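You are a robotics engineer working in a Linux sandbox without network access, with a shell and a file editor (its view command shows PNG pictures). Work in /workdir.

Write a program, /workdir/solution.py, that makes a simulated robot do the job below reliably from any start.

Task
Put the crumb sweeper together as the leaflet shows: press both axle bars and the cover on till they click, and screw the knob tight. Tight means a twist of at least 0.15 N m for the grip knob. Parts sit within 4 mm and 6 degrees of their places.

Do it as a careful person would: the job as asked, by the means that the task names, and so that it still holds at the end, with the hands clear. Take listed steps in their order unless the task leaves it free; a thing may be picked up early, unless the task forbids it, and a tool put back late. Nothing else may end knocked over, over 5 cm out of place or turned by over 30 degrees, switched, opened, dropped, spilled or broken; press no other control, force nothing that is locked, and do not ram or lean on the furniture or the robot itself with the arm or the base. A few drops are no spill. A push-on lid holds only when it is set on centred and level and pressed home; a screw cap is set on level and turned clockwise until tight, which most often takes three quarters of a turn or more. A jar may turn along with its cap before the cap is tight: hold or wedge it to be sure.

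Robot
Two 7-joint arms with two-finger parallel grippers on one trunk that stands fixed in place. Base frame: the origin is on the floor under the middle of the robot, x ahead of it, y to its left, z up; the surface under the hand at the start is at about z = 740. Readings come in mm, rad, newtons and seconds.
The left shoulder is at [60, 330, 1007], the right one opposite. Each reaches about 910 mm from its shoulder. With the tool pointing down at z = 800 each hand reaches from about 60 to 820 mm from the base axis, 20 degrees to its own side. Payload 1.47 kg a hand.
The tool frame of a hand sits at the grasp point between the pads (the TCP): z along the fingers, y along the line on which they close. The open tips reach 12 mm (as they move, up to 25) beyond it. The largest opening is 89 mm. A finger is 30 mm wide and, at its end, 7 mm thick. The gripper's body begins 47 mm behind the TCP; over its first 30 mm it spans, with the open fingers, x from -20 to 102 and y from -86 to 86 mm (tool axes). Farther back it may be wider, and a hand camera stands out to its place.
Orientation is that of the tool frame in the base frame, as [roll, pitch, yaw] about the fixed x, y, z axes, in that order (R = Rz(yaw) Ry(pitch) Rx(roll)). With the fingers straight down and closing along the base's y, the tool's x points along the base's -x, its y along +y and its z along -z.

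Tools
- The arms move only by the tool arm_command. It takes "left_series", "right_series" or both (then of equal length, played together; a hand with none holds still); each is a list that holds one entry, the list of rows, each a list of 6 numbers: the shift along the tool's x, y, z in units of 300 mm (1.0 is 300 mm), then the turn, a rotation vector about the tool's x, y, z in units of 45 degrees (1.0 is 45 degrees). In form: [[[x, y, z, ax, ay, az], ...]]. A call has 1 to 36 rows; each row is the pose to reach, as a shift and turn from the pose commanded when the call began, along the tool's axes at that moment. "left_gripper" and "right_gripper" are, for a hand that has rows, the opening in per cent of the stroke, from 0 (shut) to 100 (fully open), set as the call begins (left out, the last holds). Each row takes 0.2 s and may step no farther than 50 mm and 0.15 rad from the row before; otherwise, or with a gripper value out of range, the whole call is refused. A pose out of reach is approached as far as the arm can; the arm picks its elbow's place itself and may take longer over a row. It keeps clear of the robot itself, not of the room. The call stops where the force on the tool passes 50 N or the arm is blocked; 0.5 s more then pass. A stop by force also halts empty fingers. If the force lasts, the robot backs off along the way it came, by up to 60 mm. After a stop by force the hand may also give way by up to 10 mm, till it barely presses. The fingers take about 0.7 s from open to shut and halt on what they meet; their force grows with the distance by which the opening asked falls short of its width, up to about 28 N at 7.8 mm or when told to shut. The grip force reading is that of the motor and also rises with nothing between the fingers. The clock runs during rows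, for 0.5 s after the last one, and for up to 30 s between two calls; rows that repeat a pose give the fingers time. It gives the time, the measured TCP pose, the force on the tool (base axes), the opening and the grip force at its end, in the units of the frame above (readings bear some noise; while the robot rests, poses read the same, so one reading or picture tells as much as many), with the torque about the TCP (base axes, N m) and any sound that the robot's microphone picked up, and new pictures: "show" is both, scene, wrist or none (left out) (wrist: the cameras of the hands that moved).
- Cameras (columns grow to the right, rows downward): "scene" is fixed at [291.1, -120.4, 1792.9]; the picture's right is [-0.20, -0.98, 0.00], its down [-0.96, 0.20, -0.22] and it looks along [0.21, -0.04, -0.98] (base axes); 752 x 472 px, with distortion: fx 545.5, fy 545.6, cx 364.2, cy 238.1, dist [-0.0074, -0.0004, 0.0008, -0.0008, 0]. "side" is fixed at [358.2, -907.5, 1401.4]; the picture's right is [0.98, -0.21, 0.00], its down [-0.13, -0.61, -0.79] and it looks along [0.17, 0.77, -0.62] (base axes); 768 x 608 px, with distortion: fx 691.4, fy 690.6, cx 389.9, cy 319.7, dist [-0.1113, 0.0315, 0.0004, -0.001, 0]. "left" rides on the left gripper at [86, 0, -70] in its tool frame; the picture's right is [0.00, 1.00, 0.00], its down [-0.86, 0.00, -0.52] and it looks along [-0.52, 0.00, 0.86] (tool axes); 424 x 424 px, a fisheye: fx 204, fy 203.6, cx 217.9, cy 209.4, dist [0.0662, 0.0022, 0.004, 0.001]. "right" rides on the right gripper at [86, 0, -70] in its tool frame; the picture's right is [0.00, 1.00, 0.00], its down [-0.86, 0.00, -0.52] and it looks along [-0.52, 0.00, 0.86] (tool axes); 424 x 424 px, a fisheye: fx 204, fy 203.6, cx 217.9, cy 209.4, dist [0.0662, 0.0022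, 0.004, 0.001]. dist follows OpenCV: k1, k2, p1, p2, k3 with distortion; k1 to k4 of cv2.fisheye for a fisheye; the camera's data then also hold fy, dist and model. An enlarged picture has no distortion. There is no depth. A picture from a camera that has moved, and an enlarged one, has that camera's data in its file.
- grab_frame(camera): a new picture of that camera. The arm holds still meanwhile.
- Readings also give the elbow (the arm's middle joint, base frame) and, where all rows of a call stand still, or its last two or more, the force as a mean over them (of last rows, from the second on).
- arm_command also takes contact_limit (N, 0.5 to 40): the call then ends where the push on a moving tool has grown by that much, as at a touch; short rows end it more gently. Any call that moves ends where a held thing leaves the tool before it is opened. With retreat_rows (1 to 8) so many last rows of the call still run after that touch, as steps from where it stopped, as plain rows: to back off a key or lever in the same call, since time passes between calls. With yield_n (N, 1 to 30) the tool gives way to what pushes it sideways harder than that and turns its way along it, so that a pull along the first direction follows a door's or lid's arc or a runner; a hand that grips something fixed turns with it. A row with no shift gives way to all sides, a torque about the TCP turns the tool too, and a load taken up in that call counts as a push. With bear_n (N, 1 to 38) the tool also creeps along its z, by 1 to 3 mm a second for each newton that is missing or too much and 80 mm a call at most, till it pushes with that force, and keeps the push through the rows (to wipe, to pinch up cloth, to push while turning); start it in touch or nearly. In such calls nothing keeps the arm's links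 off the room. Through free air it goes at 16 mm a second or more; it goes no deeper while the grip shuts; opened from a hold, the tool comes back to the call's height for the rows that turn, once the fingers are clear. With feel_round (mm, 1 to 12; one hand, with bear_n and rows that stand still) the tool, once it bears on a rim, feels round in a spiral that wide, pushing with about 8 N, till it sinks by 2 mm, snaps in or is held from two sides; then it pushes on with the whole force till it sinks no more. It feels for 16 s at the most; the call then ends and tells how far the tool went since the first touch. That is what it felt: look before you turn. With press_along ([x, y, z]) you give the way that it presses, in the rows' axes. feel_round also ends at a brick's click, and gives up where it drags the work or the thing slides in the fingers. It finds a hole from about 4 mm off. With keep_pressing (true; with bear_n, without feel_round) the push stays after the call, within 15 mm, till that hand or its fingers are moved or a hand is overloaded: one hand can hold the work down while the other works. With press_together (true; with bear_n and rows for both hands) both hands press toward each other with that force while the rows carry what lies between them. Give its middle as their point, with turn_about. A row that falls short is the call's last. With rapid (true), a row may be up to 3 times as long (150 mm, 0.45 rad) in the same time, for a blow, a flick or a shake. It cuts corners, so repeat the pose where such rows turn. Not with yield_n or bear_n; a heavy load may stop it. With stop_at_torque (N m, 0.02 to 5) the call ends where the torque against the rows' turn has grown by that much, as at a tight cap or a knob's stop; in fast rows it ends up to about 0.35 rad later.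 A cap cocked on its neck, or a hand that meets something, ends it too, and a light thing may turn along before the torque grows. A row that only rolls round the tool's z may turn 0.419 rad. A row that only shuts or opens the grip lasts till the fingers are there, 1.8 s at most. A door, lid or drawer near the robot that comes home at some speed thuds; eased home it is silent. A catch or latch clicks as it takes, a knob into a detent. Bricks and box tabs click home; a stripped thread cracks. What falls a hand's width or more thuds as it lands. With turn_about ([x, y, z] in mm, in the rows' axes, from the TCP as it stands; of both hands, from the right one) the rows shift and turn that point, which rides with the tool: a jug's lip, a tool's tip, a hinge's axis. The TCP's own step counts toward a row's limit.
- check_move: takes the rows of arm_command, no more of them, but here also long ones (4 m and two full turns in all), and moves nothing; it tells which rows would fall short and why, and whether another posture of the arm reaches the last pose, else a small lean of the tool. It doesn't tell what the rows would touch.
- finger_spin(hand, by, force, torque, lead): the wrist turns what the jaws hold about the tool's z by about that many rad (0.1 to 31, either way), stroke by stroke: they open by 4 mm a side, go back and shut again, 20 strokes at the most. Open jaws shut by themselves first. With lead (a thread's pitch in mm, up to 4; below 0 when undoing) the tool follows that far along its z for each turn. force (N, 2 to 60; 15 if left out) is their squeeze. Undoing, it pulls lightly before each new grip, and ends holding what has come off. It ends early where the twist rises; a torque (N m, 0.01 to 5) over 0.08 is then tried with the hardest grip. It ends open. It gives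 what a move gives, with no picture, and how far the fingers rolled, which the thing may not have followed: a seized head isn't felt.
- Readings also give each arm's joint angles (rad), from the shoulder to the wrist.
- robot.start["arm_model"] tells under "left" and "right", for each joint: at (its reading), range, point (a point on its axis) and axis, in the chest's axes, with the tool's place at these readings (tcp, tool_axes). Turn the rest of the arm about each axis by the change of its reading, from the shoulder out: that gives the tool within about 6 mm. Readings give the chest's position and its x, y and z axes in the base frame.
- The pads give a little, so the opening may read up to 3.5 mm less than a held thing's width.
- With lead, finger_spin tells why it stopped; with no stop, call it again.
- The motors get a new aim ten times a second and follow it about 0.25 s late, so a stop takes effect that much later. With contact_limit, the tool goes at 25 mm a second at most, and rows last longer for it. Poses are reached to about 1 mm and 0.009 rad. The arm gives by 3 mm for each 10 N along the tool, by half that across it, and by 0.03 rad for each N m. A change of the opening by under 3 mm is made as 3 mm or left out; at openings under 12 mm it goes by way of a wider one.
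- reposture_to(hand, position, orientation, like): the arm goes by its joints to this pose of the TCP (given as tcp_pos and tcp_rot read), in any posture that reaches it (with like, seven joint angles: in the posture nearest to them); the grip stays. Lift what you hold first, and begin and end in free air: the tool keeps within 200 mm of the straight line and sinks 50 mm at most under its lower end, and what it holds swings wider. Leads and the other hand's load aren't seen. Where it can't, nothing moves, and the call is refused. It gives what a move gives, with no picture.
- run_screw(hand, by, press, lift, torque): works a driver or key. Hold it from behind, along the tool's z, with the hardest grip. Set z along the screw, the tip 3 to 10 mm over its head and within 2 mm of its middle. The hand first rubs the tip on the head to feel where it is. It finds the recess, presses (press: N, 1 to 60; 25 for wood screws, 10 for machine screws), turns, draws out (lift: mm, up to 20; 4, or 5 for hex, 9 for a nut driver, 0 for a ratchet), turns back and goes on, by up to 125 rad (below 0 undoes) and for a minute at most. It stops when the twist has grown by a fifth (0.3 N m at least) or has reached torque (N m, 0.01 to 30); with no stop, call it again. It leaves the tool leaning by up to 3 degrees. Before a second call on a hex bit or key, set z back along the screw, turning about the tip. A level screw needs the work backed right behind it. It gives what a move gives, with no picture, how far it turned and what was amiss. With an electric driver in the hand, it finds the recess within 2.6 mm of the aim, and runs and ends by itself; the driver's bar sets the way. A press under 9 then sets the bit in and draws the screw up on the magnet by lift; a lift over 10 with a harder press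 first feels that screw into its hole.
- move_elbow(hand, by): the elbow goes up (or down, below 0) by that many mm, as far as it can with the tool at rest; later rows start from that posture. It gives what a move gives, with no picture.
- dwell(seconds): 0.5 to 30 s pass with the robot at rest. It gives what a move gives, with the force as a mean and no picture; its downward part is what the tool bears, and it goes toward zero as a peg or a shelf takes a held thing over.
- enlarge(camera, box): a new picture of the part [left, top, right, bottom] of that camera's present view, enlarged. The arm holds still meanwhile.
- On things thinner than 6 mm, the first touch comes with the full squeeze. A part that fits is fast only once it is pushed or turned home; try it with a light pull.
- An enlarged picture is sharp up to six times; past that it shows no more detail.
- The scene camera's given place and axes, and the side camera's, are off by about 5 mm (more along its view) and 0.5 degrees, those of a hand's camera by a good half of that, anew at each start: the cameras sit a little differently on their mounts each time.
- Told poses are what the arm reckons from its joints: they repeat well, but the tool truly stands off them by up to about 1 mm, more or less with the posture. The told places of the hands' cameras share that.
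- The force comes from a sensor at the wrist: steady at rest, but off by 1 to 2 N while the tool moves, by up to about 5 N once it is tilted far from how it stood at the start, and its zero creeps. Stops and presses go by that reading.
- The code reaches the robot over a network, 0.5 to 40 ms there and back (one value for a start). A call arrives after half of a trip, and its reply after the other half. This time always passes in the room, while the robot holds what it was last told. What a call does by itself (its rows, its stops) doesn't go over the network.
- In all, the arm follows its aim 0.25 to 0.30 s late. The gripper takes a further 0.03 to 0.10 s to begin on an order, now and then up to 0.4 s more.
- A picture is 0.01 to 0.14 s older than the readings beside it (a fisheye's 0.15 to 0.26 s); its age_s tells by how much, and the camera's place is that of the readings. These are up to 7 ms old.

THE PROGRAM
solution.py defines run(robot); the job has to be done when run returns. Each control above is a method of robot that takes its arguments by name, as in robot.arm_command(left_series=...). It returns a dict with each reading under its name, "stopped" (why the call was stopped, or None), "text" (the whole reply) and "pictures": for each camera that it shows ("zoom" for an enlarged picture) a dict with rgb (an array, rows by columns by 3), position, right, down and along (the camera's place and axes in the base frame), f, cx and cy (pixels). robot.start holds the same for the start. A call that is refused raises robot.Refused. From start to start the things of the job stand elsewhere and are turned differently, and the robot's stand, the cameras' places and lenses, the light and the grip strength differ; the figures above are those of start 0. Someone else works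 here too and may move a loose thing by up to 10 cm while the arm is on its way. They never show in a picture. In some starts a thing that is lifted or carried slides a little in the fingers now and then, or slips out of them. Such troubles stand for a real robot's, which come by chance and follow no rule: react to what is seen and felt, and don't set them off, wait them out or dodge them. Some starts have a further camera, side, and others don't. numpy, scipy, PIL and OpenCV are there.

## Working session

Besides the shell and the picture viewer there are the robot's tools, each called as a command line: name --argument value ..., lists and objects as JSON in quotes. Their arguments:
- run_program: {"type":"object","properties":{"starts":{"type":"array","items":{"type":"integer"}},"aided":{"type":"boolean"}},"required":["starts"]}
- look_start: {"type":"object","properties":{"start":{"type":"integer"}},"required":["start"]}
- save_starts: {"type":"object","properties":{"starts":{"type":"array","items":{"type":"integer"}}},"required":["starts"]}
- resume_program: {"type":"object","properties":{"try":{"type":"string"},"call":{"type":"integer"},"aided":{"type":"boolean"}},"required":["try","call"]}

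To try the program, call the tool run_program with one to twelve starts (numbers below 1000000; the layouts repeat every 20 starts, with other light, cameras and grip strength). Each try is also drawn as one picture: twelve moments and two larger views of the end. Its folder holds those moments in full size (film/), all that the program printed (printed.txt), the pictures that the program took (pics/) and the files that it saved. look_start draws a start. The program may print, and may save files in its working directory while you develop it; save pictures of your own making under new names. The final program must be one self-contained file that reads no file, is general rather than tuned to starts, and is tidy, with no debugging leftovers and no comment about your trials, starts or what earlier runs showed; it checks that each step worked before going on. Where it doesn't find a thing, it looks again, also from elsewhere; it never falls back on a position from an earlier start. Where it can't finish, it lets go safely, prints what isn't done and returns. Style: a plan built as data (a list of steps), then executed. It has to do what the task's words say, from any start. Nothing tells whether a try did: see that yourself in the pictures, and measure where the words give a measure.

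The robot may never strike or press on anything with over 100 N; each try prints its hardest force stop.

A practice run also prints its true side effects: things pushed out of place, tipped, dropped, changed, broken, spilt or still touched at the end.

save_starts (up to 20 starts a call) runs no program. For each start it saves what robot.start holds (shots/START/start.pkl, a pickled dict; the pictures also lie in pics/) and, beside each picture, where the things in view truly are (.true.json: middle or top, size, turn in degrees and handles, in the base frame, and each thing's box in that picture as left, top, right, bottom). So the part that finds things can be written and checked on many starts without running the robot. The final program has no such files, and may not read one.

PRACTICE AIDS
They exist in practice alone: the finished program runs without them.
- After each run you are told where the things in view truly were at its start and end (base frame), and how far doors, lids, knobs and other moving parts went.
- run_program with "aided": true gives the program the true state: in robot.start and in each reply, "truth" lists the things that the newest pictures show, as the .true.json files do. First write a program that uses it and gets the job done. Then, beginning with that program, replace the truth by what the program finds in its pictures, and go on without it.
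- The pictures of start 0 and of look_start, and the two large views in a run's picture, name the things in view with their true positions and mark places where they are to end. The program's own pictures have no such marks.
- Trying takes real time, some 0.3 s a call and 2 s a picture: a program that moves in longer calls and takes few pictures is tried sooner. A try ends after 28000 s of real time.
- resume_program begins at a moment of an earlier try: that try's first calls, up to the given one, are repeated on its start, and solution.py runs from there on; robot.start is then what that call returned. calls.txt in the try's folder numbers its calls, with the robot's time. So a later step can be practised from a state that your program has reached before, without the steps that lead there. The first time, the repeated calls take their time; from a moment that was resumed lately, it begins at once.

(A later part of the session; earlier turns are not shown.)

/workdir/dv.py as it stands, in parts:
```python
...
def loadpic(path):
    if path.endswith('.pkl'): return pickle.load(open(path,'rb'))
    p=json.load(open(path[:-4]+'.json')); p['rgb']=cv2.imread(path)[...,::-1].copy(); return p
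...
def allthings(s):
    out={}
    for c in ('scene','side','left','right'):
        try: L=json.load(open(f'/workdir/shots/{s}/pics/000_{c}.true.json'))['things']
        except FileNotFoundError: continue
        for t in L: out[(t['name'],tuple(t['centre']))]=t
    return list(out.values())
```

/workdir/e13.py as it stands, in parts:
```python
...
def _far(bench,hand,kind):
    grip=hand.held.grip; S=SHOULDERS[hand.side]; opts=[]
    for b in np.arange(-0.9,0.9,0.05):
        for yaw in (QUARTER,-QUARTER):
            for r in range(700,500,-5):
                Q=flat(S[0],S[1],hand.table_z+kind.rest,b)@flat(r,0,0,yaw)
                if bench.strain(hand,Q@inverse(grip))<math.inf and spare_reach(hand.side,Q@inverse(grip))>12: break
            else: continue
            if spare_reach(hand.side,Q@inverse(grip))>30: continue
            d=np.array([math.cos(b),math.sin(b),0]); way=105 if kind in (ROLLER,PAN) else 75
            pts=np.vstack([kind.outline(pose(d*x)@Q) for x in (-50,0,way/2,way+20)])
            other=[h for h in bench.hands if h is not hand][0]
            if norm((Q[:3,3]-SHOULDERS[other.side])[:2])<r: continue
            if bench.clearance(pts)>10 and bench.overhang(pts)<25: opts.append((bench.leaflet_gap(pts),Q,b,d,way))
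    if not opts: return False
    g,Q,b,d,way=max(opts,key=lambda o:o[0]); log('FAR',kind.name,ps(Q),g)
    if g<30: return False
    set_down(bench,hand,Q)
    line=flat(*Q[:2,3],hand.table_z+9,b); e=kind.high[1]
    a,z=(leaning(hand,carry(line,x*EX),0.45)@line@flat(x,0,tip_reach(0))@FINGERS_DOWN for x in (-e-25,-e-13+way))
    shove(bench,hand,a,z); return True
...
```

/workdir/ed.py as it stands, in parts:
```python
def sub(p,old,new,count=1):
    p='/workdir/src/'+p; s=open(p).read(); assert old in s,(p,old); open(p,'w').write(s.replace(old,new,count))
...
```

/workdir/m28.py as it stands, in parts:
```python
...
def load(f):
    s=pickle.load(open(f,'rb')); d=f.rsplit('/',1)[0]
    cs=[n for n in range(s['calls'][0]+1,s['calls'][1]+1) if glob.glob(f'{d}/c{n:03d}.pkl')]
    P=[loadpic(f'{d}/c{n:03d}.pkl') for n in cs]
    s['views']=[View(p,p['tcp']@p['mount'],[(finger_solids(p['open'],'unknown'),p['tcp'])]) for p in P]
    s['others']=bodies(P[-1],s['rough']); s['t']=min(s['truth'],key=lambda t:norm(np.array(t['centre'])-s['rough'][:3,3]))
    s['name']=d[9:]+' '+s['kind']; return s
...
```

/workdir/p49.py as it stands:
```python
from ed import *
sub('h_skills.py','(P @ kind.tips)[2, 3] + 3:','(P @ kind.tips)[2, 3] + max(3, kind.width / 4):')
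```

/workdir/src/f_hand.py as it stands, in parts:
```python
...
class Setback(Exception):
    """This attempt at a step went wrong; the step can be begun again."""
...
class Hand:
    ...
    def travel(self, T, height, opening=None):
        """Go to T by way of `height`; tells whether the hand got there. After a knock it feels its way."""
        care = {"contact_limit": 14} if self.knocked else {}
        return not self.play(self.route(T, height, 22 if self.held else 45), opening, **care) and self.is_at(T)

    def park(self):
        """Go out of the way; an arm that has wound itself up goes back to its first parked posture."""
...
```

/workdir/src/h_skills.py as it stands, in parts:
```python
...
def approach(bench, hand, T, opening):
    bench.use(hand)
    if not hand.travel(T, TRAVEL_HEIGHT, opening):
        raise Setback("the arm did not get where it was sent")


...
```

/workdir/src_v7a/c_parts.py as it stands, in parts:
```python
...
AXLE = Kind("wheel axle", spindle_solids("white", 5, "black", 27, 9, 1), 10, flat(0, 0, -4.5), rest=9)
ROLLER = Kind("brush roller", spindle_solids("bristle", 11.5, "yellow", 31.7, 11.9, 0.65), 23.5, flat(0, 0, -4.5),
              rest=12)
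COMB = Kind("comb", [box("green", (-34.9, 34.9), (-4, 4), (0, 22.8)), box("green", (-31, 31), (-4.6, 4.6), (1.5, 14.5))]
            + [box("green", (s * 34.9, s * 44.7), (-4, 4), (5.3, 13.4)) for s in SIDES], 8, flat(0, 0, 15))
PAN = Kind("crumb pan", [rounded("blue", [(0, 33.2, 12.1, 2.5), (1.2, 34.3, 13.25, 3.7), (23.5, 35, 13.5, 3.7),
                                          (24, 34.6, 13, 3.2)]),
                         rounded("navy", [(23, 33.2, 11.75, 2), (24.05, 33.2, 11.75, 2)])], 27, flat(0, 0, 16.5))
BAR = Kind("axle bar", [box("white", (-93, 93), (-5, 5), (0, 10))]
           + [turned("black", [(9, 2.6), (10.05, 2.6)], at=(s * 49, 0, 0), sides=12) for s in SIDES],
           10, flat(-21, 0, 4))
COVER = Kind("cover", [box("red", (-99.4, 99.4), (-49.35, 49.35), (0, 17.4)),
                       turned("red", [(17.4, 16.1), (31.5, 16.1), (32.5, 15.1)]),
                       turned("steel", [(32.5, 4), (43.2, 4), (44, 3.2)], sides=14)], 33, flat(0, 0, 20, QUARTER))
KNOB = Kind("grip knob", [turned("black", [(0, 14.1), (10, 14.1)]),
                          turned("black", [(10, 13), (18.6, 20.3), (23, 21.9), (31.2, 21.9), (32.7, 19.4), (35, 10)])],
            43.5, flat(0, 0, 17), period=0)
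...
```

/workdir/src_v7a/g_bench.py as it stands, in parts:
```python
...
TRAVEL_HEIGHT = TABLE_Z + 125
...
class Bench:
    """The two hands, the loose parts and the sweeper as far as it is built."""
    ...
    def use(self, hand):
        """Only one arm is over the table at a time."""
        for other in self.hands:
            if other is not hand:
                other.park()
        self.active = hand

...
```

run_program --starts '[1,6,9,15]'

```text
start 1: the program ran to its end; ended at 663 s after 321 calls; force stops 0; side effects: none; picture: runs/045_start1/film.png
truly, at the start (base frame, mm): sweeper chassis middle [415.0, -49.0, 754.0], turned -71.0 degrees; wheel axle middle [458.0, 155.0, 749.0], turned 63.0 degrees; brush roller middle [295.0, 134.0, 752.0], turned -39.0 degrees; crumb pan middle [556.0, 88.0, 752.0], turned 75.0 degrees; wheel axle middle [551.0, -114.0, 749.0], turned 31.0 degrees; brush roller middle [245.0, -43.0, 752.0], turned -4.0 degrees; crumb pan middle [576.0, 221.0, 752.0], turned -24.0 degrees; brush comb middle [342.0, 218.0, 751.0], turned -96.0 degrees; axle bar middle [610.0, -135.0, 745.0], turned 85.0 degrees; axle bar middle [295.0, -39.0, 745.0], turned -95.0 degrees; sweeper cover middle [513.0, -357.0, 762.0], turned -42.0 degrees; grip knob middle [342.0, -320.0, 757.0], turned -69.0 degrees; leaflet middle [787.0, -132.0, 873.0], turned -91.0 degrees
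truly, at the end (base frame, mm): sweeper chassis middle [415.0, -50.0, 754.0], turned -71.0 degrees; wheel axle middle [440.0, -123.0, 749.0], turned -71.0 degrees; brush roller middle [409.0, -32.0, 752.0], turned -71.0 degrees; crumb pan middle [556.0, 88.0, 752.0], turned 75.0 degrees; wheel axle middle [390.0, 23.0, 749.0], turned 109.0 degrees; brush roller middle [889.0, 330.0, 752.0], turned 0.0 degrees; crumb pan middle [576.0, 221.0, 752.0], turned -24.0 degrees; brush comb middle [342.0, 218.0, 751.0], turned -96.0 degrees; axle bar middle [610.0, -135.0, 745.0], turned 85.0 degrees; axle bar middle [295.0, -39.0, 745.0], turned -95.0 degrees; sweeper cover middle [513.0, -357.0, 762.0], turned -42.0 degrees; grip knob middle [342.0, -320.0, 757.0], turned -69.0 degrees; toothpick pot middle [330.0, 765.0, 770.0], turned -90.0 degrees; white dish middle [535.0, 695.0, 748.0], turned -90.0 degrees
put in the wheel axle: injected
put in the wheel axle: injected
put in the brush roller: the brush roller is not where it was
put in the brush roller: injected
put in the brush roller: the brush roller is out of reach
put in the brush roller: the brush roller is out of reach
put in the brush roller: the brush roller is out of reach
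put in the brush roller: the brush roller is out of reach
put in the brush roller: the brush roller is out of reach
put in the brush roller: the brush roller is out of reach
put in the brush roller: the brush roller is out of reach
put in the brush roller: the brush roller is out of reach
put in the brush roller: the brush roller is out of reach
Not done: put in the brush roller, put in the crumb pan, put in the crumb pan, put in the axle bar, put in the axle bar

start 6: the program ran to its end; ended at 270 s after 146 calls; force stops 0; side effects: none; picture: runs/045_start6/film.png
truly, at the start (base frame, mm): sweeper chassis middle [381.0, -76.0, 754.0], turned 112.0 degrees; wheel axle middle [270.0, 214.0, 749.0], turned -67.0 degrees; brush roller middle [346.0, 143.0, 752.0], turned 88.0 degrees; crumb pan middle [628.0, -26.0, 752.0], turned 26.0 degrees; wheel axle middle [462.0, 139.0, 749.0], turned 82.0 degrees; brush roller middle [525.0, 37.0, 752.0], turned 137.0 degrees; crumb pan middle [431.0, 187.0, 752.0], turned -92.0 degrees; brush comb middle [456.0, 345.0, 751.0], turned 63.0 degrees; axle bar middle [368.0, 78.0, 745.0], turned -168.0 degrees; axle bar middle [275.0, -178.0, 745.0], turned -92.0 degrees; sweeper cover middle [538.0, -361.0, 762.0], turned 46.0 degrees; grip knob middle [387.0, -377.0, 757.0], turned -105.0 degrees; leaflet middle [789.0, -114.0, 873.0], turned -89.0 degrees
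truly, at the end (base frame, mm): sweeper chassis middle [381.0, -77.0, 754.0], turned 112.0 degrees; wheel axle middle [725.0, -572.0, 749.0], turned -20.0 degrees; brush roller middle [346.0, 143.0, 752.0], turned 88.0 degrees; crumb pan middle [628.0, -26.0, 752.0], turned 26.0 degrees; wheel axle middle [353.0, -6.0, 749.0], turned 112.0 degrees; brush roller middle [525.0, 37.0, 752.0], turned 137.0 degrees; crumb pan middle [431.0, 187.0, 752.0], turned -92.0 degrees; brush comb middle [456.0, 345.0, 751.0], turned 63.0 degrees; axle bar middle [368.0, 78.0, 745.0], turned -168.0 degrees; axle bar middle [275.0, -178.0, 745.0], turned -92.0 degrees; sweeper cover middle [538.0, -361.0, 762.0], turned 46.0 degrees; grip knob middle [387.0, -377.0, 757.0], turned -105.0 degrees; white dish middle [535.0, 745.0, 748.0], turned -90.0 degrees; toothpick pot middle [330.0, 815.0, 770.0], turned -90.0 degrees; tasting cup middle [305.0, -840.0, 757.0], turned -90.0 degrees; funnel lid middle [395.0, -850.0, 748.0], turned -90.0 degrees
put in the wheel axle: injected
put in the wheel axle: the wheel axle had to be drawn nearer
put in the wheel axle: the arm did not get where it was sent
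put in the wheel axle: the arm did not get where it was sent
put in the wheel axle: the arm did not get where it was sent
put in the wheel axle: the arm did not get where it was sent
put in the wheel axle: the arm did not get where it was sent
put in the wheel axle: the arm did not get where it was sent
put in the wheel axle: the arm did not get where it was sent
put in the wheel axle: the arm did not get where it was sent
Not done: put in the wheel axle, put in the brush roller, put in the brush roller, put in the crumb pan, put in the crumb pan, put in the axle bar, put in the axle bar

start 9: the program ran to its end; ended at 2129 s after 948 calls; force stops 0; side effects: none; picture: runs/045_start9/film.png
truly, at the start (base frame, mm): sweeper chassis middle [428.0, -85.0, 754.0], turned -97.0 degrees; wheel axle middle [406.0, 315.0, 749.0], turned -138.0 degrees; brush roller middle [584.0, -73.0, 752.0], turned -58.0 degrees; crumb pan middle [583.0, 293.0, 752.0], turned -59.0 degrees; wheel axle middle [343.0, 94.0, 749.0], turned 160.0 degrees; brush roller middle [477.0, 141.0, 752.0], turned 10.0 degrees; crumb pan middle [568.0, 159.0, 752.0], turned -83.0 degrees; brush comb middle [409.0, 132.0, 751.0], turned -167.0 degrees; axle bar middle [339.0, -83.0, 745.0], turned -83.0 degrees; axle bar middle [278.0, -13.0, 745.0], turned 93.0 degrees; sweeper cover middle [511.0, -363.0, 762.0], turned 61.0 degrees; grip knob middle [563.0, -191.0, 757.0], turned -95.0 degrees
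truly, at the end (base frame, mm): sweeper chassis middle [429.0, -86.0, 754.0], turned -97.0 degrees; wheel axle middle [438.0, -9.0, 749.0], turned -97.0 degrees; brush roller middle [820.0, -608.0, 752.0], turned -20.0 degrees; crumb pan middle [583.0, 293.0, 752.0], turned -59.0 degrees; wheel axle middle [419.0, -162.0, 749.0], turned 82.0 degrees; brush roller middle [431.0, -67.0, 752.0], turned -97.0 degrees; crumb pan middle [568.0, 159.0, 752.0], turned -83.0 degrees; brush comb middle [411.0, 134.0, 751.0], turned -167.0 degrees; axle bar middle [339.0, -83.0, 745.0], turned -83.0 degrees; axle bar middle [278.0, -13.0, 745.0], turned 93.0 degrees; sweeper cover middle [511.0, -363.0, 762.0], turned 61.0 degrees; grip knob middle [563.0, -191.0, 757.0], turned -95.0 degrees; white dish middle [535.0, 745.0, 748.0], turned -90.0 degrees; tasting cup middle [305.0, -840.0, 757.0], turned -90.0 degrees; funnel lid middle [395.0, -850.0, 748.0], turned -90.0 degrees; filter disc middle [490.0, -855.0, 767.0], turned -90.0 degrees
put in the wheel axle: injected
put in the wheel axle: injected
put in the brush roller: injected
put in the brush roller: the brush roller is out of reach
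put in the brush roller: the brush roller is out of reach
put in the brush roller: the brush roller is out of reach
put in the brush roller: the brush roller is out of reach
put in the brush roller: the brush roller is out of reach
put in the brush roller: the brush roller is out of reach
put in the brush roller: the brush roller is out of reach
put in the brush roller: the brush roller is out of reach
put in the brush roller: the brush roller is out of reach
Not done: put in the brush roller, put in the crumb pan, put in the crumb pan, put in the axle bar, put in the axle bar

start 15: the program ran to its end; ended at 636 s after 324 calls; force stops 0; side effects: none; picture: runs/045_start15/film.png
truly, at the start (base frame, mm): sweeper chassis middle [481.0, -105.0, 754.0], turned -91.0 degrees; wheel axle middle [399.0, 52.0, 749.0], turned 26.0 degrees; brush roller middle [658.0, 142.0, 752.0], turned -18.0 degrees; crumb pan middle [604.0, 39.0, 752.0], turned -6.0 degrees; wheel axle middle [555.0, 136.0, 749.0], turned 141.0 degrees; brush roller middle [309.0, 65.0, 752.0], turned -10.0 degrees; crumb pan middle [642.0, -88.0, 752.0], turned -98.0 degrees; brush comb middle [467.0, 179.0, 751.0], turned 159.0 degrees; axle bar middle [399.0, -131.0, 745.0], turned -93.0 degrees; axle bar middle [331.0, -180.0, 745.0], turned -90.0 degrees; sweeper cover middle [559.0, -360.0, 762.0], turned -24.0 degrees; grip knob middle [637.0, -191.0, 757.0], turned 107.0 degrees
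truly, at the end (base frame, mm): sweeper chassis middle [482.0, -105.0, 754.0], turned -91.0 degrees; wheel axle middle [480.0, -181.0, 749.0], turned 89.0 degrees; brush roller middle [483.0, -85.0, 752.0], turned -91.0 degrees; crumb pan middle [604.0, 39.0, 752.0], turned -6.0 degrees; wheel axle middle [483.0, -28.0, 749.0], turned 89.0 degrees; brush roller middle [861.0, 251.0, 752.0], turned 174.0 degrees; crumb pan middle [642.0, -88.0, 752.0], turned -98.0 degrees; brush comb middle [467.0, 179.0, 751.0], turned 159.0 degrees; axle bar middle [399.0, -131.0, 745.0], turned -93.0 degrees; axle bar middle [331.0, -180.0, 745.0], turned -90.0 degrees; sweeper cover middle [559.0, -360.0, 762.0], turned -24.0 degrees; grip knob middle [637.0, -191.0, 757.0], turned 107.0 degrees; toothpick pot middle [380.0, 715.0, 770.0], turned -90.0 degrees; white dish middle [585.0, 645.0, 748.0], turned -90.0 degrees; soy sauce cruet middle [420.0, 800.0, 783.0], turned -90.0 degrees
put in the wheel axle: injected
put in the wheel axle: the wheel axle is not where it was
put in the wheel axle: injected
put in the brush roller: injected
put in the brush roller: the brush roller is out of reach
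put in the brush roller: the brush roller is out of reach
put in the brush roller: the brush roller is out of reach
put in the brush roller: the brush roller is out of reach
put in the brush roller: the brush roller is out of reach
put in the brush roller: the brush roller is out of reach
put in the brush roller: the brush roller is out of reach
put in the brush roller: the brush roller is out of reach
put in the brush roller: the brush roller is out of reach
Not done: put in the brush roller, put in the crumb pan, put in the crumb pan, put in the axle bar, put in the axle bar
```

```bash
cd /workdir && grep -nE "FAR|DRAW|STRAY|SETBACK|SHORT|PICK|shove" runs/045_start6/log.txt | cut -c1-190 | head -50; echo; grep -nE "FAR|DRAW|STRAY|SETBACK|SHORT|PICK|shove" runs/045_start1/log.txt | cut -c1-190 | head -30
```

```text
6:== PICK wheel axle right lean 0
19:FAR wheel axle [717.56 -570.03 749.00] yaw 69.95 tilt 0.00 178.65369114460088
25:#18 58s travel<approach<shove r [675.30 -554.70 815.70] yaw -20.11 tilt 25.90 F [-0.3  0.4 -0.1] T [-0.05 -0.06 -0.03] o 0.0 q7 -0.81
26:#19 63s lower<shove<_far r [675.20 -554.60 770.70] yaw -20.11 tilt 25.90 F [-0.4  0.2 -0.3] T [-0.03 -0.07 -0.02] o 0.0 q7 -0.83
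27:#20 67s shove<_far<fetch r [757.20 -584.60 773.00] yaw -20.00 tilt 26.01 F [-0.4  0.8  2.8] T [-0.01 -0.08  0.  ] o 0.0 q7 -0.65
28:#21 69s rise<shove<_far r [756.90 -584.80 817.90] yaw -20.11 tilt 25.90 F [-0.4 -0.2 -0.4] T [ 0.02 -0.08  0.01] o 0.0 q7 -0.63
29:SETBACK injected
41:STRAY wheel axle ('up', '[773.11 -590.88 748.98] yaw 69.69 tilt 0.00', 'room 499') truth None
42:== PICK wheel axle right lean 0
73:DRAW wheel axle [773.11 -590.88 748.98] yaw 69.69 tilt 0.00
74:#52 121s travel<approach<shove r [812.60 -608.00 817.20] yaw -20.28 tilt 25.90 F [-0.2  0.4 -0.3] T [-0.05 -0.05 -0.04] o 0.0 q7 -0.41
75:#53 125s lower<shove<draw_nearer r [812.70 -607.60 772.60] yaw -20.28 tilt 25.90 F [-0.2  0.4 -0.1] T [-0.04 -0.03 -0.03] o 0.0 q7 -0.42
76:#54 130s shove<draw_nearer<draw_nearer r [735.00 -576.70 772.10] yaw -20.28 tilt 25.90 F [-0.3  0.1  0.1] T [ 0.   -0.04 -0.02] o 0.0 q7 -0.72
77:#55 131s rise<shove<draw_nearer r [734.60 -576.70 817.80] yaw -20.28 tilt 25.90 F [-0.2  0.2  0. ] T [-0.01 -0.03 -0.03] o 0.0 q7 -0.69
78:SETBACK the wheel axle had to be drawn nearer
89:STRAY wheel axle ('up', '[724.94 -572.12 748.93] yaw 69.39 tilt 0.01', 'room 466') truth None
90:== PICK wheel axle right lean 0
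92:SHORT 57.515563935498854 False
93:SETBACK the arm did not get where it was sent
96:SHORT 366.04449183125257 False
105:STRAY wheel axle ('up', '[725.26 -572.00 748.97] yaw 69.25 tilt 0.00', 'room 466') truth None
106:== PICK wheel axle right lean 0
108:SHORT 57.726388309487206 False
109:SETBACK the arm did not get where it was sent
112:SHORT 366.5521790959644 False
121:STRAY wheel axle ('up', '[725.33 -571.52 748.95] yaw 69.25 tilt 0.00', 'room 465') truth None
122:== PICK wheel axle right lean 0
124:SHORT 59.067521945676475 False
125:SETBACK the arm did not get where it was sent
128:SHORT 367.604094101249 False
137:STRAY wheel axle ('up', '[725.05 -572.09 748.94] yaw 69.25 tilt 0.00', 'room 466') truth None
138:== PICK wheel axle right lean 0
140:SHORT 59.366404866186485 False
141:SETBACK the arm did not get where it was sent
144:SHORT 366.45312114921325 False
153:STRAY wheel axle ('up', '[724.80 -571.95 748.95] yaw 69.26 tilt 0.00', 'room 466') truth None
154:== PICK wheel axle right lean 0
156:SHORT 58.91122585605329 False
157:SETBACK the arm did not get where it was sent
160:SHORT 366.28252756581213 False
169:STRAY wheel axle ('up', '[725.14 -572.11 748.92] yaw 69.23 tilt 0.01', 'room 466') truth None
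170:== PICK wheel axle right lean 0
172:SHORT 58.9153268524998 False
173:SETBACK the arm did not get where it was sent
176:SHORT 366.0343153312267 False
185:STRAY wheel axle ('up', '[725.07 -571.99 748.96] yaw 69.31 tilt 0.01', 'room 466') truth None
186:== PICK wheel axle right lean 0
188:SHORT 57.444013441424545 False
189:SETBACK the arm did not get where it was sent
192:SHORT 366.7974100235713 False

6:== PICK wheel axle left lean 0
18:FAR wheel axle [760.00 330.00 749.00] yaw 90.00 tilt 0.00 185.3247822423232
23:#17 52s travel<approach<shove l [715.30 329.70 816.60] yaw 0.11 tilt 25.78 F [0.3 0.3 0.4] T [-0.04  0.07 -0.02] o 0.0 q7 0.11
24:#18 57s lower<shove<_far l [715.20 329.40 771.60] yaw 0.11 tilt 25.78 F [0.2 0.4 0.4] T [-0.05  0.06 -0.02] o 0.0 q7 0.12
25:#19 60s shove<_far<fetch l [770.30 329.80 776.00] yaw 0.23 tilt 26.13 F [-0.2  0.3  1.5] T [-0.02  0.05  0.  ] o 0.0 q7 0.10 STOP row 13 
26:#20 61s rise<shove<_far l [770.30 329.50 820.90] yaw 0.23 tilt 26.13 F [0.2 0.2 0.5] T [-0.04  0.08 -0.02] o 0.0 q7 0.09
27:SETBACK injected
36:STRAY wheel axle ('up', '[781.38 329.33 748.94] yaw 90.07 tilt 0.00', 'room 170') truth None
37:== PICK wheel axle left lean 0
68:== PICK wheel axle left lean 0.15
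83:== PICK wheel axle left lean 0
94:FAR wheel axle [760.00 330.00 748.96] yaw 90.00 tilt 0.00 185.3002412706389
99:#73 158s travel<approach<shove l [714.90 330.30 816.50] yaw 0.11 tilt 25.90 F [0.1 0.5 0.5] T [-0.07  0.05 -0.02] o 0.0 q7 0.16
100:#74 162s lower<shove<_far l [715.10 330.10 771.70] yaw 0.11 tilt 25.90 F [-0.1  0.3  0.6] T [-0.04  0.03 -0.01] o 0.0 q7 0.18
101:#75 167s shove<_far<fetch l [801.90 330.50 773.80] yaw 0.11 tilt 26.01 F [-1.6  0.6  6. ] T [-0.07 -0.01 -0.02] o 0.0 q7 0.13
102:#76 168s rise<shove<_far l [802.50 329.90 816.30] yaw 0.11 tilt 25.90 F [-0.1  0.5  0.6] T [-0.07  0.03 -0.03] o 0.0 q7 0.12
103:SETBACK injected
112:STRAY wheel axle ('up', '[816.26 329.77 748.86] yaw 90.01 tilt 0.01', 'room 205') truth None
113:== PICK wheel axle left lean 0.15
128:== PICK wheel axle left lean 0
159:== PICK brush roller left lean 0
163:SETBACK the brush roller is not where it was
165:== PICK brush roller left lean 0
176:FAR brush roller [760.00 330.00 751.63] yaw 90.00 tilt 0.00 184.03915166061608
181:#132 270s travel<approach<shove l [711.90 329.80 815.60] yaw 0.11 tilt 25.73 F [0.1 0.4 0.6] T [-0.06  0.05 -0.03] o 0.0 q7 0.12
182:#133 274s lower<shove<_far l [712.20 329.90 770.60] yaw 0.11 tilt 25.73 F [0.3 0.6 0.7] T [-0.08  0.08 -0.04] o 0.0 q7 0.13
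183:#134 280s shove<_far<fetch l [829.30 329.60 770.70] yaw 0.11 tilt 25.73 F [0.1 0.2 0.6] T [-0.04  0.05 -0.02] o 0.0 q7 0.08
184:#135 281s rise<shove<_far l [829.80 329.20 815.70] yaw 0.11 tilt 25.73 F [0.2 0.5 0.7] T [-0.08  0.07 -0.04] o 0.0 q7 0.08
185:SETBACK injected
208:== PICK brush roller right lean 0
```

```bash
cd /workdir && sed -n 79,112p runs/045_start6/log.txt | cut -c1-330; grep -n "" runs/045_start6/calls.txt | sed -n 60,70p | cut -c1-250
```

```text
#56 132s rise<free_hand<run r [734.60 -576.30 847.80] yaw -20.28 tilt 25.90 F [-0.3 -0.2 -0.3] T [ 0.02 -0.06  0.  ] o 0.0 q7 -0.67
#57 136s travel<park<use r [380.00 -520.30 1000.30] yaw -60.10 tilt 0.26 F [0.1 0.1 0.5] T [ 0.    0.   -0.02] o 0.0 q7 -0.25
#58 137s park<use<overviews r [380.10 -520.30 1000.30] yaw -59.99 tilt 0.26 F [0.1 0.2 0.5] T [ 0.    0.   -0.02] o 0.0 q7 -0.25
#59 140s park<use<overviews r [379.90 -519.80 1000.20] yaw -60.22 tilt 0.12 F [0.  0.5 0.6] T [-0.05  0.   -0.02] o 0.0 q7 0.93
#60 pic scene overviews<find_stray<recover
#61 pic side overviews<find_stray<recover
#62 145s travel<approach<look_round r [634.10 -505.40 830.00] yaw -109.89 tilt 25.59 F [-0.4  0.6  0. ] T [-0.08 -0.06 -0.05] o 39.9 q7 0.91
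#63 pic right look<look_round<find_stray
#64 147s travel<approach<look_round r [736.20 -541.70 881.90] yaw -109.78 tilt 25.59 F [-0.4  0.5 -0.4] T [-0.06 -0.08 -0.04] o 39.9 q7 1.11
#65 pic right look<look_round<find_stray
STRAY wheel axle ('up', '[724.94 -572.12 748.93] yaw 69.39 tilt 0.01', 'room 466') truth None
== PICK wheel axle right lean 0
#66 151s travel<approach<pick r [730.30 -553.20 873.60] yaw -33.92 tilt 14.88 F [-0.2  0.1  0.4] T [-0.02 -0.02 -0.03] o 28.0 q7 -0.18
SHORT 57.515563935498854 False
SETBACK the arm did not get where it was sent
#67 152s rise<free_hand<run r [730.10 -553.10 883.20] yaw -33.92 tilt 14.88 F [-0.2  0.   0.3] T [ 0.01 -0.03 -0.04] o 28.0 q7 -0.17
#68 152s travel<park<use r [728.60 -551.90 893.00] yaw -34.03 tilt 14.84 F [ 0.1 -0.3  0.2] T [ 0.05  0.01 -0.01] o 28.0 q7 -0.18
SHORT 366.04449183125257 False
#69 153s park<use<overviews r [729.00 -550.30 898.40] yaw -33.92 tilt 13.40 F [-0.3 -0.3  0.9] T [ 0.03 -0.03 -0.03] o 28.0 q7 -0.16
#70 156s park<use<overviews r [380.30 -519.90 1000.20] yaw -60.28 tilt 0.21 F [-0.2 -0.1  0.5] T [ 0.03 -0.05 -0.03] o 28.0 q7 0.93
#71 pic scene overviews<find_stray<recover
#72 pic side overviews<find_stray<recover
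#73 161s travel<approach<look_round r [633.50 -505.70 829.20] yaw -109.89 tilt 25.48 F [-0.3  0.2 -0.1] T [-0.03 -0.05 -0.04] o 39.9 q7 0.92
#74 pic right look<look_round<find_stray
#75 163s travel<approach<look_round r [736.20 -541.40 882.40] yaw -109.89 tilt 25.48 F [-0.3  0.4  0. ] T [-0.05 -0.05 -0.05] o 39.9 q7 1.12
#76 pic right look<look_round<find_stray
STRAY wheel axle ('up', '[725.26 -572.00 748.97] yaw 69.25 tilt 0.00', 'room 466') truth None
== PICK wheel axle right lean 0
#77 167s travel<approach<pick r [730.00 -553.30 874.00] yaw -33.17 tilt 14.48 F [ 0.  -0.1  0.1] T [ 0.03  0.01 -0.02] o 28.0 q7 -0.20
SHORT 57.726388309487206 False
SETBACK the arm did not get where it was sent
#78 168s rise<free_hand<run r [730.00 -552.90 884.60] yaw -33.40 tilt 14.60 F [-0.2 -0.2  0.2] T [ 0.02 -0.01 -0.02] o 28.0 q7 -0.18
#79 169s travel<park<use r [729.20 -551.50 893.10] yaw -33.40 tilt 14.60 F [-0.1 -0.2  0.5] T [ 0.02 -0.02 -0.01] o 28.0 q7 -0.18
SHORT 366.5521790959644 False
60:60 139.6 s grab_frame
61:61 139.6 s grab_frame
62:62 144.9 s arm_command
63:63 145.0 s grab_frame
64:64 146.9 s arm_command
65:65 147.0 s grab_frame
66:66 150.9 s arm_command
67:67 151.6 s arm_command
68:68 152.4 s arm_command
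69:69 153.2 s arm_command
70:70 156.2 s reposture_to
```

```bash
cd /workdir && cat > p50.py <<'E'
from ed import *
sub('h_skills.py','''    bench.use(hand)
    if not hand.travel(T, TRAVEL_HEIGHT, opening):
        raise Setback("the arm did not get where it was sent")
''','''    """Take the empty hand to T, if need be by way of its parking place."""
    bench.use(hand)
    if not hand.travel(T, TRAVEL_HEIGHT, opening):
        hand.park()
        if not hand.travel(T, TRAVEL_HEIGHT, opening):
            raise Setback("the arm did not get where it was sent")
''')
E
python3 p50.py && ./final.sh && sed -i 's/way=105 if kind in (ROLLER,PAN) else 75/way={ROLLER:35,PAN:100,AXLE:80,BAR:80}[kind]/; s/^PLAN=.*/PLAN=[PLAN[i] for i in (0,1,3,6,8,10)]/' e13.py && grep -n "placing\|Bench(robot" src/i_plan.py && cat >> e13.py <<'E'
_i2=Bench.__init__
def _init2(s,robot,parts): _i2(s,robot,[AXLE,AXLE,ROLLER,ROLLER,COMB,PAN,PAN,BAR,BAR,COVER,KNOB])
Bench.__init__=_init2
ATTEMPTS=5
E
./mk.sh e13.py
```

```text
1732 lines
67:    placing = [number for number, step in enumerate(PLAN) if step.action in (lay_in, start_thread)]
68:    bench = Bench(robot, [PLAN[number].kind for number in placing])
83:                number = placing[len(bench.fitted)]
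```

run_program --starts '[1,6,9,15]'

```text
start 1: the program ran to its end; ended at 856 s after 283 calls; force stops 2, the hardest at 57 N; side effects: none; picture: runs/046_start1/film.png
truly, at the start (base frame, mm): sweeper chassis middle [415.0, -49.0, 754.0], turned -71.0 degrees; wheel axle middle [458.0, 155.0, 749.0], turned 63.0 degrees; brush roller middle [295.0, 134.0, 752.0], turned -39.0 degrees; crumb pan middle [556.0, 88.0, 752.0], turned 75.0 degrees; wheel axle middle [551.0, -114.0, 749.0], turned 31.0 degrees; brush roller middle [245.0, -43.0, 752.0], turned -4.0 degrees; crumb pan middle [576.0, 221.0, 752.0], turned -24.0 degrees; brush comb middle [342.0, 218.0, 751.0], turned -96.0 degrees; axle bar middle [610.0, -135.0, 745.0], turned 85.0 degrees; axle bar middle [295.0, -39.0, 745.0], turned -95.0 degrees; sweeper cover middle [513.0, -357.0, 762.0], turned -42.0 degrees; grip knob middle [342.0, -320.0, 757.0], turned -69.0 degrees; leaflet middle [787.0, -132.0, 873.0], turned -91.0 degrees
truly, at the end (base frame, mm): sweeper chassis middle [415.0, -50.0, 754.0], turned -71.0 degrees; wheel axle middle [764.0, 371.0, 749.0], turned -60.0 degrees; brush roller middle [295.0, 134.0, 752.0], turned -39.0 degrees; wheel axle middle [391.0, 23.0, 749.0], turned 109.0 degrees; brush roller middle [409.0, -32.0, 752.0], turned 109.0 degrees; crumb pan middle [400.0, -3.0, 755.0], turned -71.0 degrees; brush comb middle [328.0, 214.0, 751.0], turned -106.0 degrees; axle bar middle [535.0, 14.0, 747.0], turned -52.0 degrees; axle bar middle [376.0, -63.0, 766.0], turned -71.0 degrees; sweeper cover middle [513.0, -357.0, 762.0], turned -42.0 degrees; grip knob middle [342.0, -320.0, 757.0], turned -69.0 degrees; toothpick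 pot middle [330.0, 765.0, 770.0], turned -90.0 degrees; white dish middle [535.0, 695.0, 748.0], turned -90.0 degrees
put in the wheel axle: injected
put in the brush roller: injected
put in the crumb pan: injected
put in the axle bar: injected
put in the axle bar: the arm did not get where it was sent
put in the axle bar: the axle bar has slipped
put in the axle bar: the axle bar has slipped
put in the axle bar: the axle bar is not where it was
Not done: put in the axle bar

start 6: the program ran to its end; ended at 292 s after 158 calls; force stops 0; side effects: none; picture: runs/046_start6/film.png
truly, at the start (base frame, mm): sweeper chassis middle [381.0, -76.0, 754.0], turned 112.0 degrees; wheel axle middle [270.0, 214.0, 749.0], turned -67.0 degrees; brush roller middle [346.0, 143.0, 752.0], turned 88.0 degrees; crumb pan middle [628.0, -26.0, 752.0], turned 26.0 degrees; wheel axle middle [462.0, 139.0, 749.0], turned 82.0 degrees; brush roller middle [525.0, 37.0, 752.0], turned 137.0 degrees; crumb pan middle [431.0, 187.0, 752.0], turned -92.0 degrees; brush comb middle [456.0, 345.0, 751.0], turned 63.0 degrees; axle bar middle [368.0, 78.0, 745.0], turned -168.0 degrees; axle bar middle [275.0, -178.0, 745.0], turned -92.0 degrees; sweeper cover middle [538.0, -361.0, 762.0], turned 46.0 degrees; grip knob middle [387.0, -377.0, 757.0], turned -105.0 degrees; leaflet middle [789.0, -114.0, 873.0], turned -89.0 degrees
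truly, at the end (base frame, mm): sweeper chassis middle [383.0, -74.0, 754.0], turned 112.0 degrees; wheel axle middle [777.0, -593.0, 749.0], turned -20.0 degrees; brush roller middle [376.0, -56.0, 752.0], turned 112.0 degrees; crumb pan middle [628.0, -26.0, 752.0], turned 26.0 degrees; wheel axle middle [354.0, -3.0, 749.0], turned 112.0 degrees; brush roller middle [779.0, -476.0, 752.0], turned 169.0 degrees; crumb pan middle [364.0, -29.0, 755.0], turned -68.0 degrees; brush comb middle [456.0, 345.0, 751.0], turned 63.0 degrees; axle bar middle [345.0, -89.0, 766.0], turned -68.0 degrees; axle bar middle [421.0, -59.0, 766.0], turned -68.0 degrees; sweeper cover middle [538.0, -361.0, 762.0], turned 46.0 degrees; grip knob middle [387.0, -377.0, 757.0], turned -105.0 degrees; white dish middle [535.0, 745.0, 748.0], turned -90.0 degrees; toothpick pot middle [330.0, 815.0, 770.0], turned -90.0 degrees; tasting cup middle [305.0, -840.0, 757.0], turned -90.0 degrees; funnel lid middle [395.0, -850.0, 748.0], turned -90.0 degrees
put in the wheel axle: injected
put in the brush roller: injected
The sweeper is put together and its knob is tight.

start 9: the program ran to its end; ended at 283 s after 156 calls; force stops 0; side effects: none; picture: runs/046_start9/film.png
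truly, at the start (base frame, mm): sweeper chassis middle [428.0, -85.0, 754.0], turned -97.0 degrees; wheel axle middle [406.0, 315.0, 749.0], turned -138.0 degrees; brush roller middle [584.0, -73.0, 752.0], turned -58.0 degrees; crumb pan middle [583.0, 293.0, 752.0], turned -59.0 degrees; wheel axle middle [343.0, 94.0, 749.0], turned 160.0 degrees; brush roller middle [477.0, 141.0, 752.0], turned 10.0 degrees; crumb pan middle [568.0, 159.0, 752.0], turned -83.0 degrees; brush comb middle [409.0, 132.0, 751.0], turned -167.0 degrees; axle bar middle [339.0, -83.0, 745.0], turned -83.0 degrees; axle bar middle [278.0, -13.0, 745.0], turned 93.0 degrees; sweeper cover middle [511.0, -363.0, 762.0], turned 61.0 degrees; grip knob middle [563.0, -191.0, 757.0], turned -95.0 degrees
truly, at the end (base frame, mm): sweeper chassis middle [432.0, -87.0, 754.0], turned -98.0 degrees; wheel axle middle [443.0, -11.0, 749.0], turned -98.0 degrees; brush roller middle [436.0, -68.0, 752.0], turned -98.0 degrees; crumb pan middle [583.0, 293.0, 752.0], turned -59.0 degrees; wheel axle middle [728.0, -574.0, 749.0], turned 160.0 degrees; brush roller middle [793.0, 368.0, 752.0], turned -177.0 degrees; crumb pan middle [439.0, -39.0, 755.0], turned -98.0 degrees; brush comb middle [409.0, 132.0, 751.0], turned -167.0 degrees; axle bar middle [391.0, -81.0, 766.0], turned -98.0 degrees; axle bar middle [473.0, -93.0, 766.0], turned 82.0 degrees; sweeper cover middle [511.0, -363.0, 762.0], turned 61.0 degrees; grip knob middle [563.0, -191.0, 757.0], turned -95.0 degrees; white dish middle [535.0, 745.0, 748.0], turned -90.0 degrees; tasting cup middle [305.0, -840.0, 757.0], turned -90.0 degrees; funnel lid middle [395.0, -850.0, 748.0], turned -90.0 degrees; filter disc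 middle [490.0, -855.0, 767.0], turned -90.0 degrees
put in the wheel axle: injected
put in the brush roller: injected
The sweeper is put together and its knob is tight.

start 15: the program ran to its end; ended at 221 s after 129 calls; force stops 0; side effects: none; picture: runs/046_start15/film.png
truly, at the start (base frame, mm): sweeper chassis middle [481.0, -105.0, 754.0], turned -91.0 degrees; wheel axle middle [399.0, 52.0, 749.0], turned 26.0 degrees; brush roller middle [658.0, 142.0, 752.0], turned -18.0 degrees; crumb pan middle [604.0, 39.0, 752.0], turned -6.0 degrees; wheel axle middle [555.0, 136.0, 749.0], turned 141.0 degrees; brush roller middle [309.0, 65.0, 752.0], turned -10.0 degrees; crumb pan middle [642.0, -88.0, 752.0], turned -98.0 degrees; brush comb middle [467.0, 179.0, 751.0], turned 159.0 degrees; axle bar middle [399.0, -131.0, 745.0], turned -93.0 degrees; axle bar middle [331.0, -180.0, 745.0], turned -90.0 degrees; sweeper cover middle [559.0, -360.0, 762.0], turned -24.0 degrees; grip knob middle [637.0, -191.0, 757.0], turned 107.0 degrees
truly, at the end (base frame, mm): sweeper chassis middle [483.0, -107.0, 754.0], turned -91.0 degrees; wheel axle middle [781.0, 295.0, 749.0], turned -3.0 degrees; brush roller middle [658.0, 142.0, 752.0], turned -18.0 degrees; crumb pan middle [483.0, -57.0, 755.0], turned 89.0 degrees; wheel axle middle [485.0, -31.0, 749.0], turned 89.0 degrees; brush roller middle [484.0, -89.0, 752.0], turned 89.0 degrees; crumb pan middle [642.0, -88.0, 752.0], turned -98.0 degrees; brush comb middle [467.0, 179.0, 751.0], turned 159.0 degrees; axle bar middle [524.0, -108.0, 766.0], turned -91.0 degrees; axle bar middle [442.0, -106.0, 766.0], turned -91.0 degrees; sweeper cover middle [559.0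, -360.0, 762.0], turned -24.0 degrees; grip knob middle [637.0, -191.0, 757.0], turned 107.0 degrees; toothpick pot middle [380.0, 715.0, 770.0], turned -90.0 degrees; white dish middle [585.0, 645.0, 748.0], turned -90.0 degrees; soy sauce cruet middle [420.0, 800.0, 783.0], turned -90.0 degrees
put in the wheel axle: injected
The sweeper is put together and its knob is tight.
```

```bash
cd /workdir && grep -nE "FAR|DRAW|STRAY|SETBACK|SHORT|PICK|shove|passed its|PUSHED" runs/046_start1/log.txt | cut -c1-250 | sed -n 18,80p
```

```text
118:STRAY brush roller ('up', '[420.75 121.76 751.83] yaw 179.76 tilt 0.01', 'room 52') truth None
119:== PICK brush roller left lean 0
150:== PICK crumb pan left lean 0
161:FAR crumb pan [752.14 225.39 740.10] yaw 81.41 tilt 0.00 65.4227765690371
166:#121 244s travel<approach<shove l [702.90 233.00 817.00] yaw -8.42 tilt 25.67 F [0.1 0.4 0.5] T [-0.06  0.05 -0.03] o 0.0 q7 0.20
167:#122 249s lower<shove<_far l [703.40 232.80 772.00] yaw -8.42 tilt 25.78 F [0.1 0.3 0.8] T [-0.03  0.06 -0.02] o 0.0 q7 0.23
168:#123 254s shove<_far<fetch l [814.40 216.20 771.60] yaw -8.42 tilt 25.78 F [0.2 0.5 0.8] T [-0.06  0.08 -0.03] o 0.0 q7 0.14
169:#124 256s rise<shove<_far l [814.30 215.90 817.60] yaw -8.42 tilt 25.78 F [0.1 0.5 0.5] T [-0.07  0.05 -0.04] o 0.0 q7 0.13
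170:SETBACK injected
179:STRAY crumb pan ('up', '[852.87 210.77 751.94] yaw 81.41 tilt 0.01', 'room 69') truth None
180:== PICK crumb pan left lean 0
211:== PICK axle bar left lean 0
242:== PICK axle bar right lean 0
255:FAR axle bar [728.74 -536.86 740.00] yaw 72.81 tilt 0.00 93.06456542968749
260:#186 362s travel<approach<shove r [689.50 -524.80 815.80] yaw -17.02 tilt 25.90 F [-0.5  0.6  0.3] T [-0.09 -0.05 -0.02] o 0.0 q7 -0.48
261:#187 366s lower<shove<_far r [689.20 -524.30 771.30] yaw -17.02 tilt 25.90 F [-0.4  0.4  0.1] T [-0.07 -0.06 -0.03] o 0.0 q7 -0.54
262:#188 370s shove<_far<fetch r [758.70 -545.90 771.20] yaw -17.02 tilt 25.73 F [-0.5  0.5  0.2] T [-0.07 -0.06 -0.02] o 0.0 q7 -0.40 STOP row 17 
263:#189 371s rise<shove<_far r [760.00 -545.80 816.50] yaw -16.90 tilt 25.90 F [-0.5  0.1  0. ] T [-0.03 -0.07  0.  ] o 0.0 q7 -0.37
264:SETBACK injected
273:STRAY axle bar ('up', '[772.45 -550.82 744.98] yaw 72.56 tilt 0.02', 'room 186') truth None
274:== PICK axle bar right lean 0.15
286:#207 407s travel<convey<set_down r [552.10 66.30 813.30] yaw 2.12 tilt 4.84 F [-6.1 -1.5  4.4] T [-0.52 -0.84  0.28] o 10.4 q7 0.47 STOP row 1 (the force on the tool passed its limit at 57 N (the readings are from after the stop); the commanded p
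287:SHORT 20.71477715553955 False
288:SETBACK the arm did not get where it was sent
291:SHORT 7.297617535430148 True
296:SHORT 4.220189569201715 True
305:STRAY axle bar None truth None
315:STRAY axle bar None truth None
325:STRAY axle bar None truth None
333:STRAY axle bar None truth None
341:STRAY axle bar None truth None
347:STRAY axle bar None truth None
356:SHORT 16.86032793503165 False
358:SHORT 11.75840125187096 False
364:STRAY axle bar ('rolled0', '[457.96 94.66 745.15] yaw 132.66 tilt 0.02', 'room 44') truth None
370:#264 740s travel<convey<set_down l [541.60 242.50 805.80] yaw -16.90 tilt 2.57 F [-5.4  0.4  0.8] T [-0.37  0.   -0.52] o 22.4 q7 -0.13 STOP row 13 the force on the tool passed its limit at 56 N (the readings are from after the stop); the command
371:SHORT 97.84931068260371 False
373:SETBACK the axle bar has slipped
376:SHORT 15.774643253359722 False
378:SETBACK the axle bar has slipped
393:STRAY axle bar ('up', '[533.83 29.00 745.54] yaw 132.90 tilt 0.01', 'room 54') truth None
394:== PICK axle bar left lean 0
398:SETBACK the axle bar is not where it was
```

View /workdir/runs/046_start1/film.png

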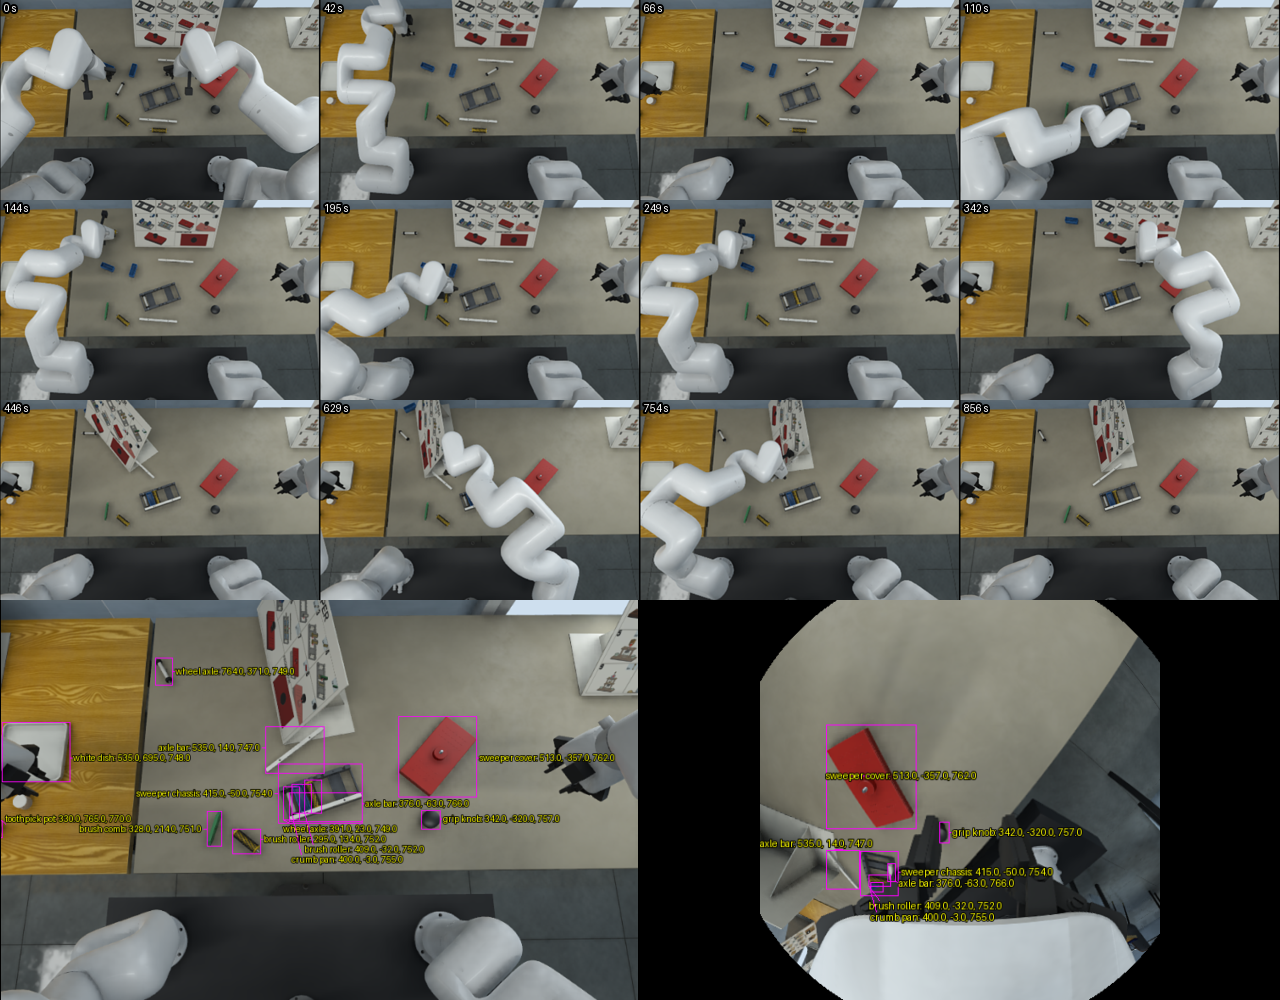

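```bash
cd /workdir && cat > m52.py <<'E'
from dv import *
class R: pass
for s in range(20):
    R.start=pickle.load(open(f'shots/{s}/start.pkl','rb'))
    t=[q for q in allthings(s) if 'leaflet' in q['name']]
    fs=sorted(f for f in glob.glob('runs/04[0-4]_start*/c003.pkl')+glob.glob('runs/03*_start*/c003.pkl') if int(f.split('start')[1].split('/')[0])%20==s)
    L=None
    for f in fs[::-1]:
        for g in sorted(glob.glob(f[:-8]+'c0*.pkl'))[2:3]:
            L=loadpic(g).get('leaflet')
        if L is not None: break
    print(s,[(q['centre'],q['size'],q['yaw'],q['tilt']) for q in t],None if L is None else cv2.approxPolyDP(L,8,True)[:,0].astype(int).tolist())
E
python3 m52.py
```

```text
0 [([862.0, -192.0, 873.0], [420.0, 193.0, 265.0], -89.0, 0)] [[776, -406], [936, -436], [958, -412], [958, 46], [764, 12]]
1 [([787.0, -132.0, 873.0], [420.0, 193.0, 265.0], -91.0, 0)] [[922, -454], [958, -418], [958, 44], [878, 62], [692, 66], [686, -348], [896, -454]]
2 [([802.0, 39.0, 873.0], [420.0, 193.0, 265.0], -93.0, 0)] [[932, -226], [946, -122], [958, 272], [716, 260], [690, -152]]
3 [] [[786, -188], [958, -188], [958, 300], [780, 226]]
4 [([834.0, -68.0, 873.0], [420.0, 193.0, 265.0], -91.0, 0)] [[940, -300], [950, 188], [730, 154], [730, -260]]
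5 [([863.0, -59.0, 873.0], [420.0, 193.0, 265.0], -98.0, 0)] [[948, -326], [958, -240], [958, 168], [800, 158], [748, -262]]
6 [([789.0, -114.0, 873.0], [420.0, 193.0, 265.0], -89.0, 0)] [[958, -374], [958, 124], [700, 100], [704, -316]]
7 [] [[746, -104], [958, -128], [958, 368], [746, 318]]
8 [] [[958, -466], [958, -84], [920, 14], [782, 10], [772, -404]]
9 [] [[740, -228], [946, -230], [958, 244], [938, 276], [914, 276], [698, 190]]
10 [] [[832, -346], [924, -352], [958, -176], [958, 92], [864, 68]]
11 [([823.0, -239.0, 873.0], [420.0, 193.0, 265.0], -96.0, 0)] [[944, -550], [958, -462], [958, -54], [926, -40], [750, -24], [712, -434], [898, -540]]
12 [] [[828, -364], [914, -364], [958, -122], [958, 24], [924, 100], [900, 100], [814, 50]]
13 [([836.0, -189.0, 873.0], [420.0, 193.0, 265.0], -91.0, 0)] [[958, -432], [958, 42], [742, 26], [746, -390]]
14 [] [[786, -228], [958, -232], [958, 190], [912, 232], [784, 194]]
15 [] [[958, -424], [958, -168], [942, 72], [724, 30], [762, -388]]
16 [] [[938, -342], [934, 136], [702, 118], [710, -298]]
17 [] [[788, -394], [942, -392], [958, -360], [958, 84], [760, 22]]
18 [] [[730, -134], [954, -150], [954, 330], [776, 282]]
19 [([808.0, -110.0, 873.0], [420.0, 193.0, 265.0], -93.0, 0)] [[954, -352], [958, 142], [716, 104], [702, -308]]
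```

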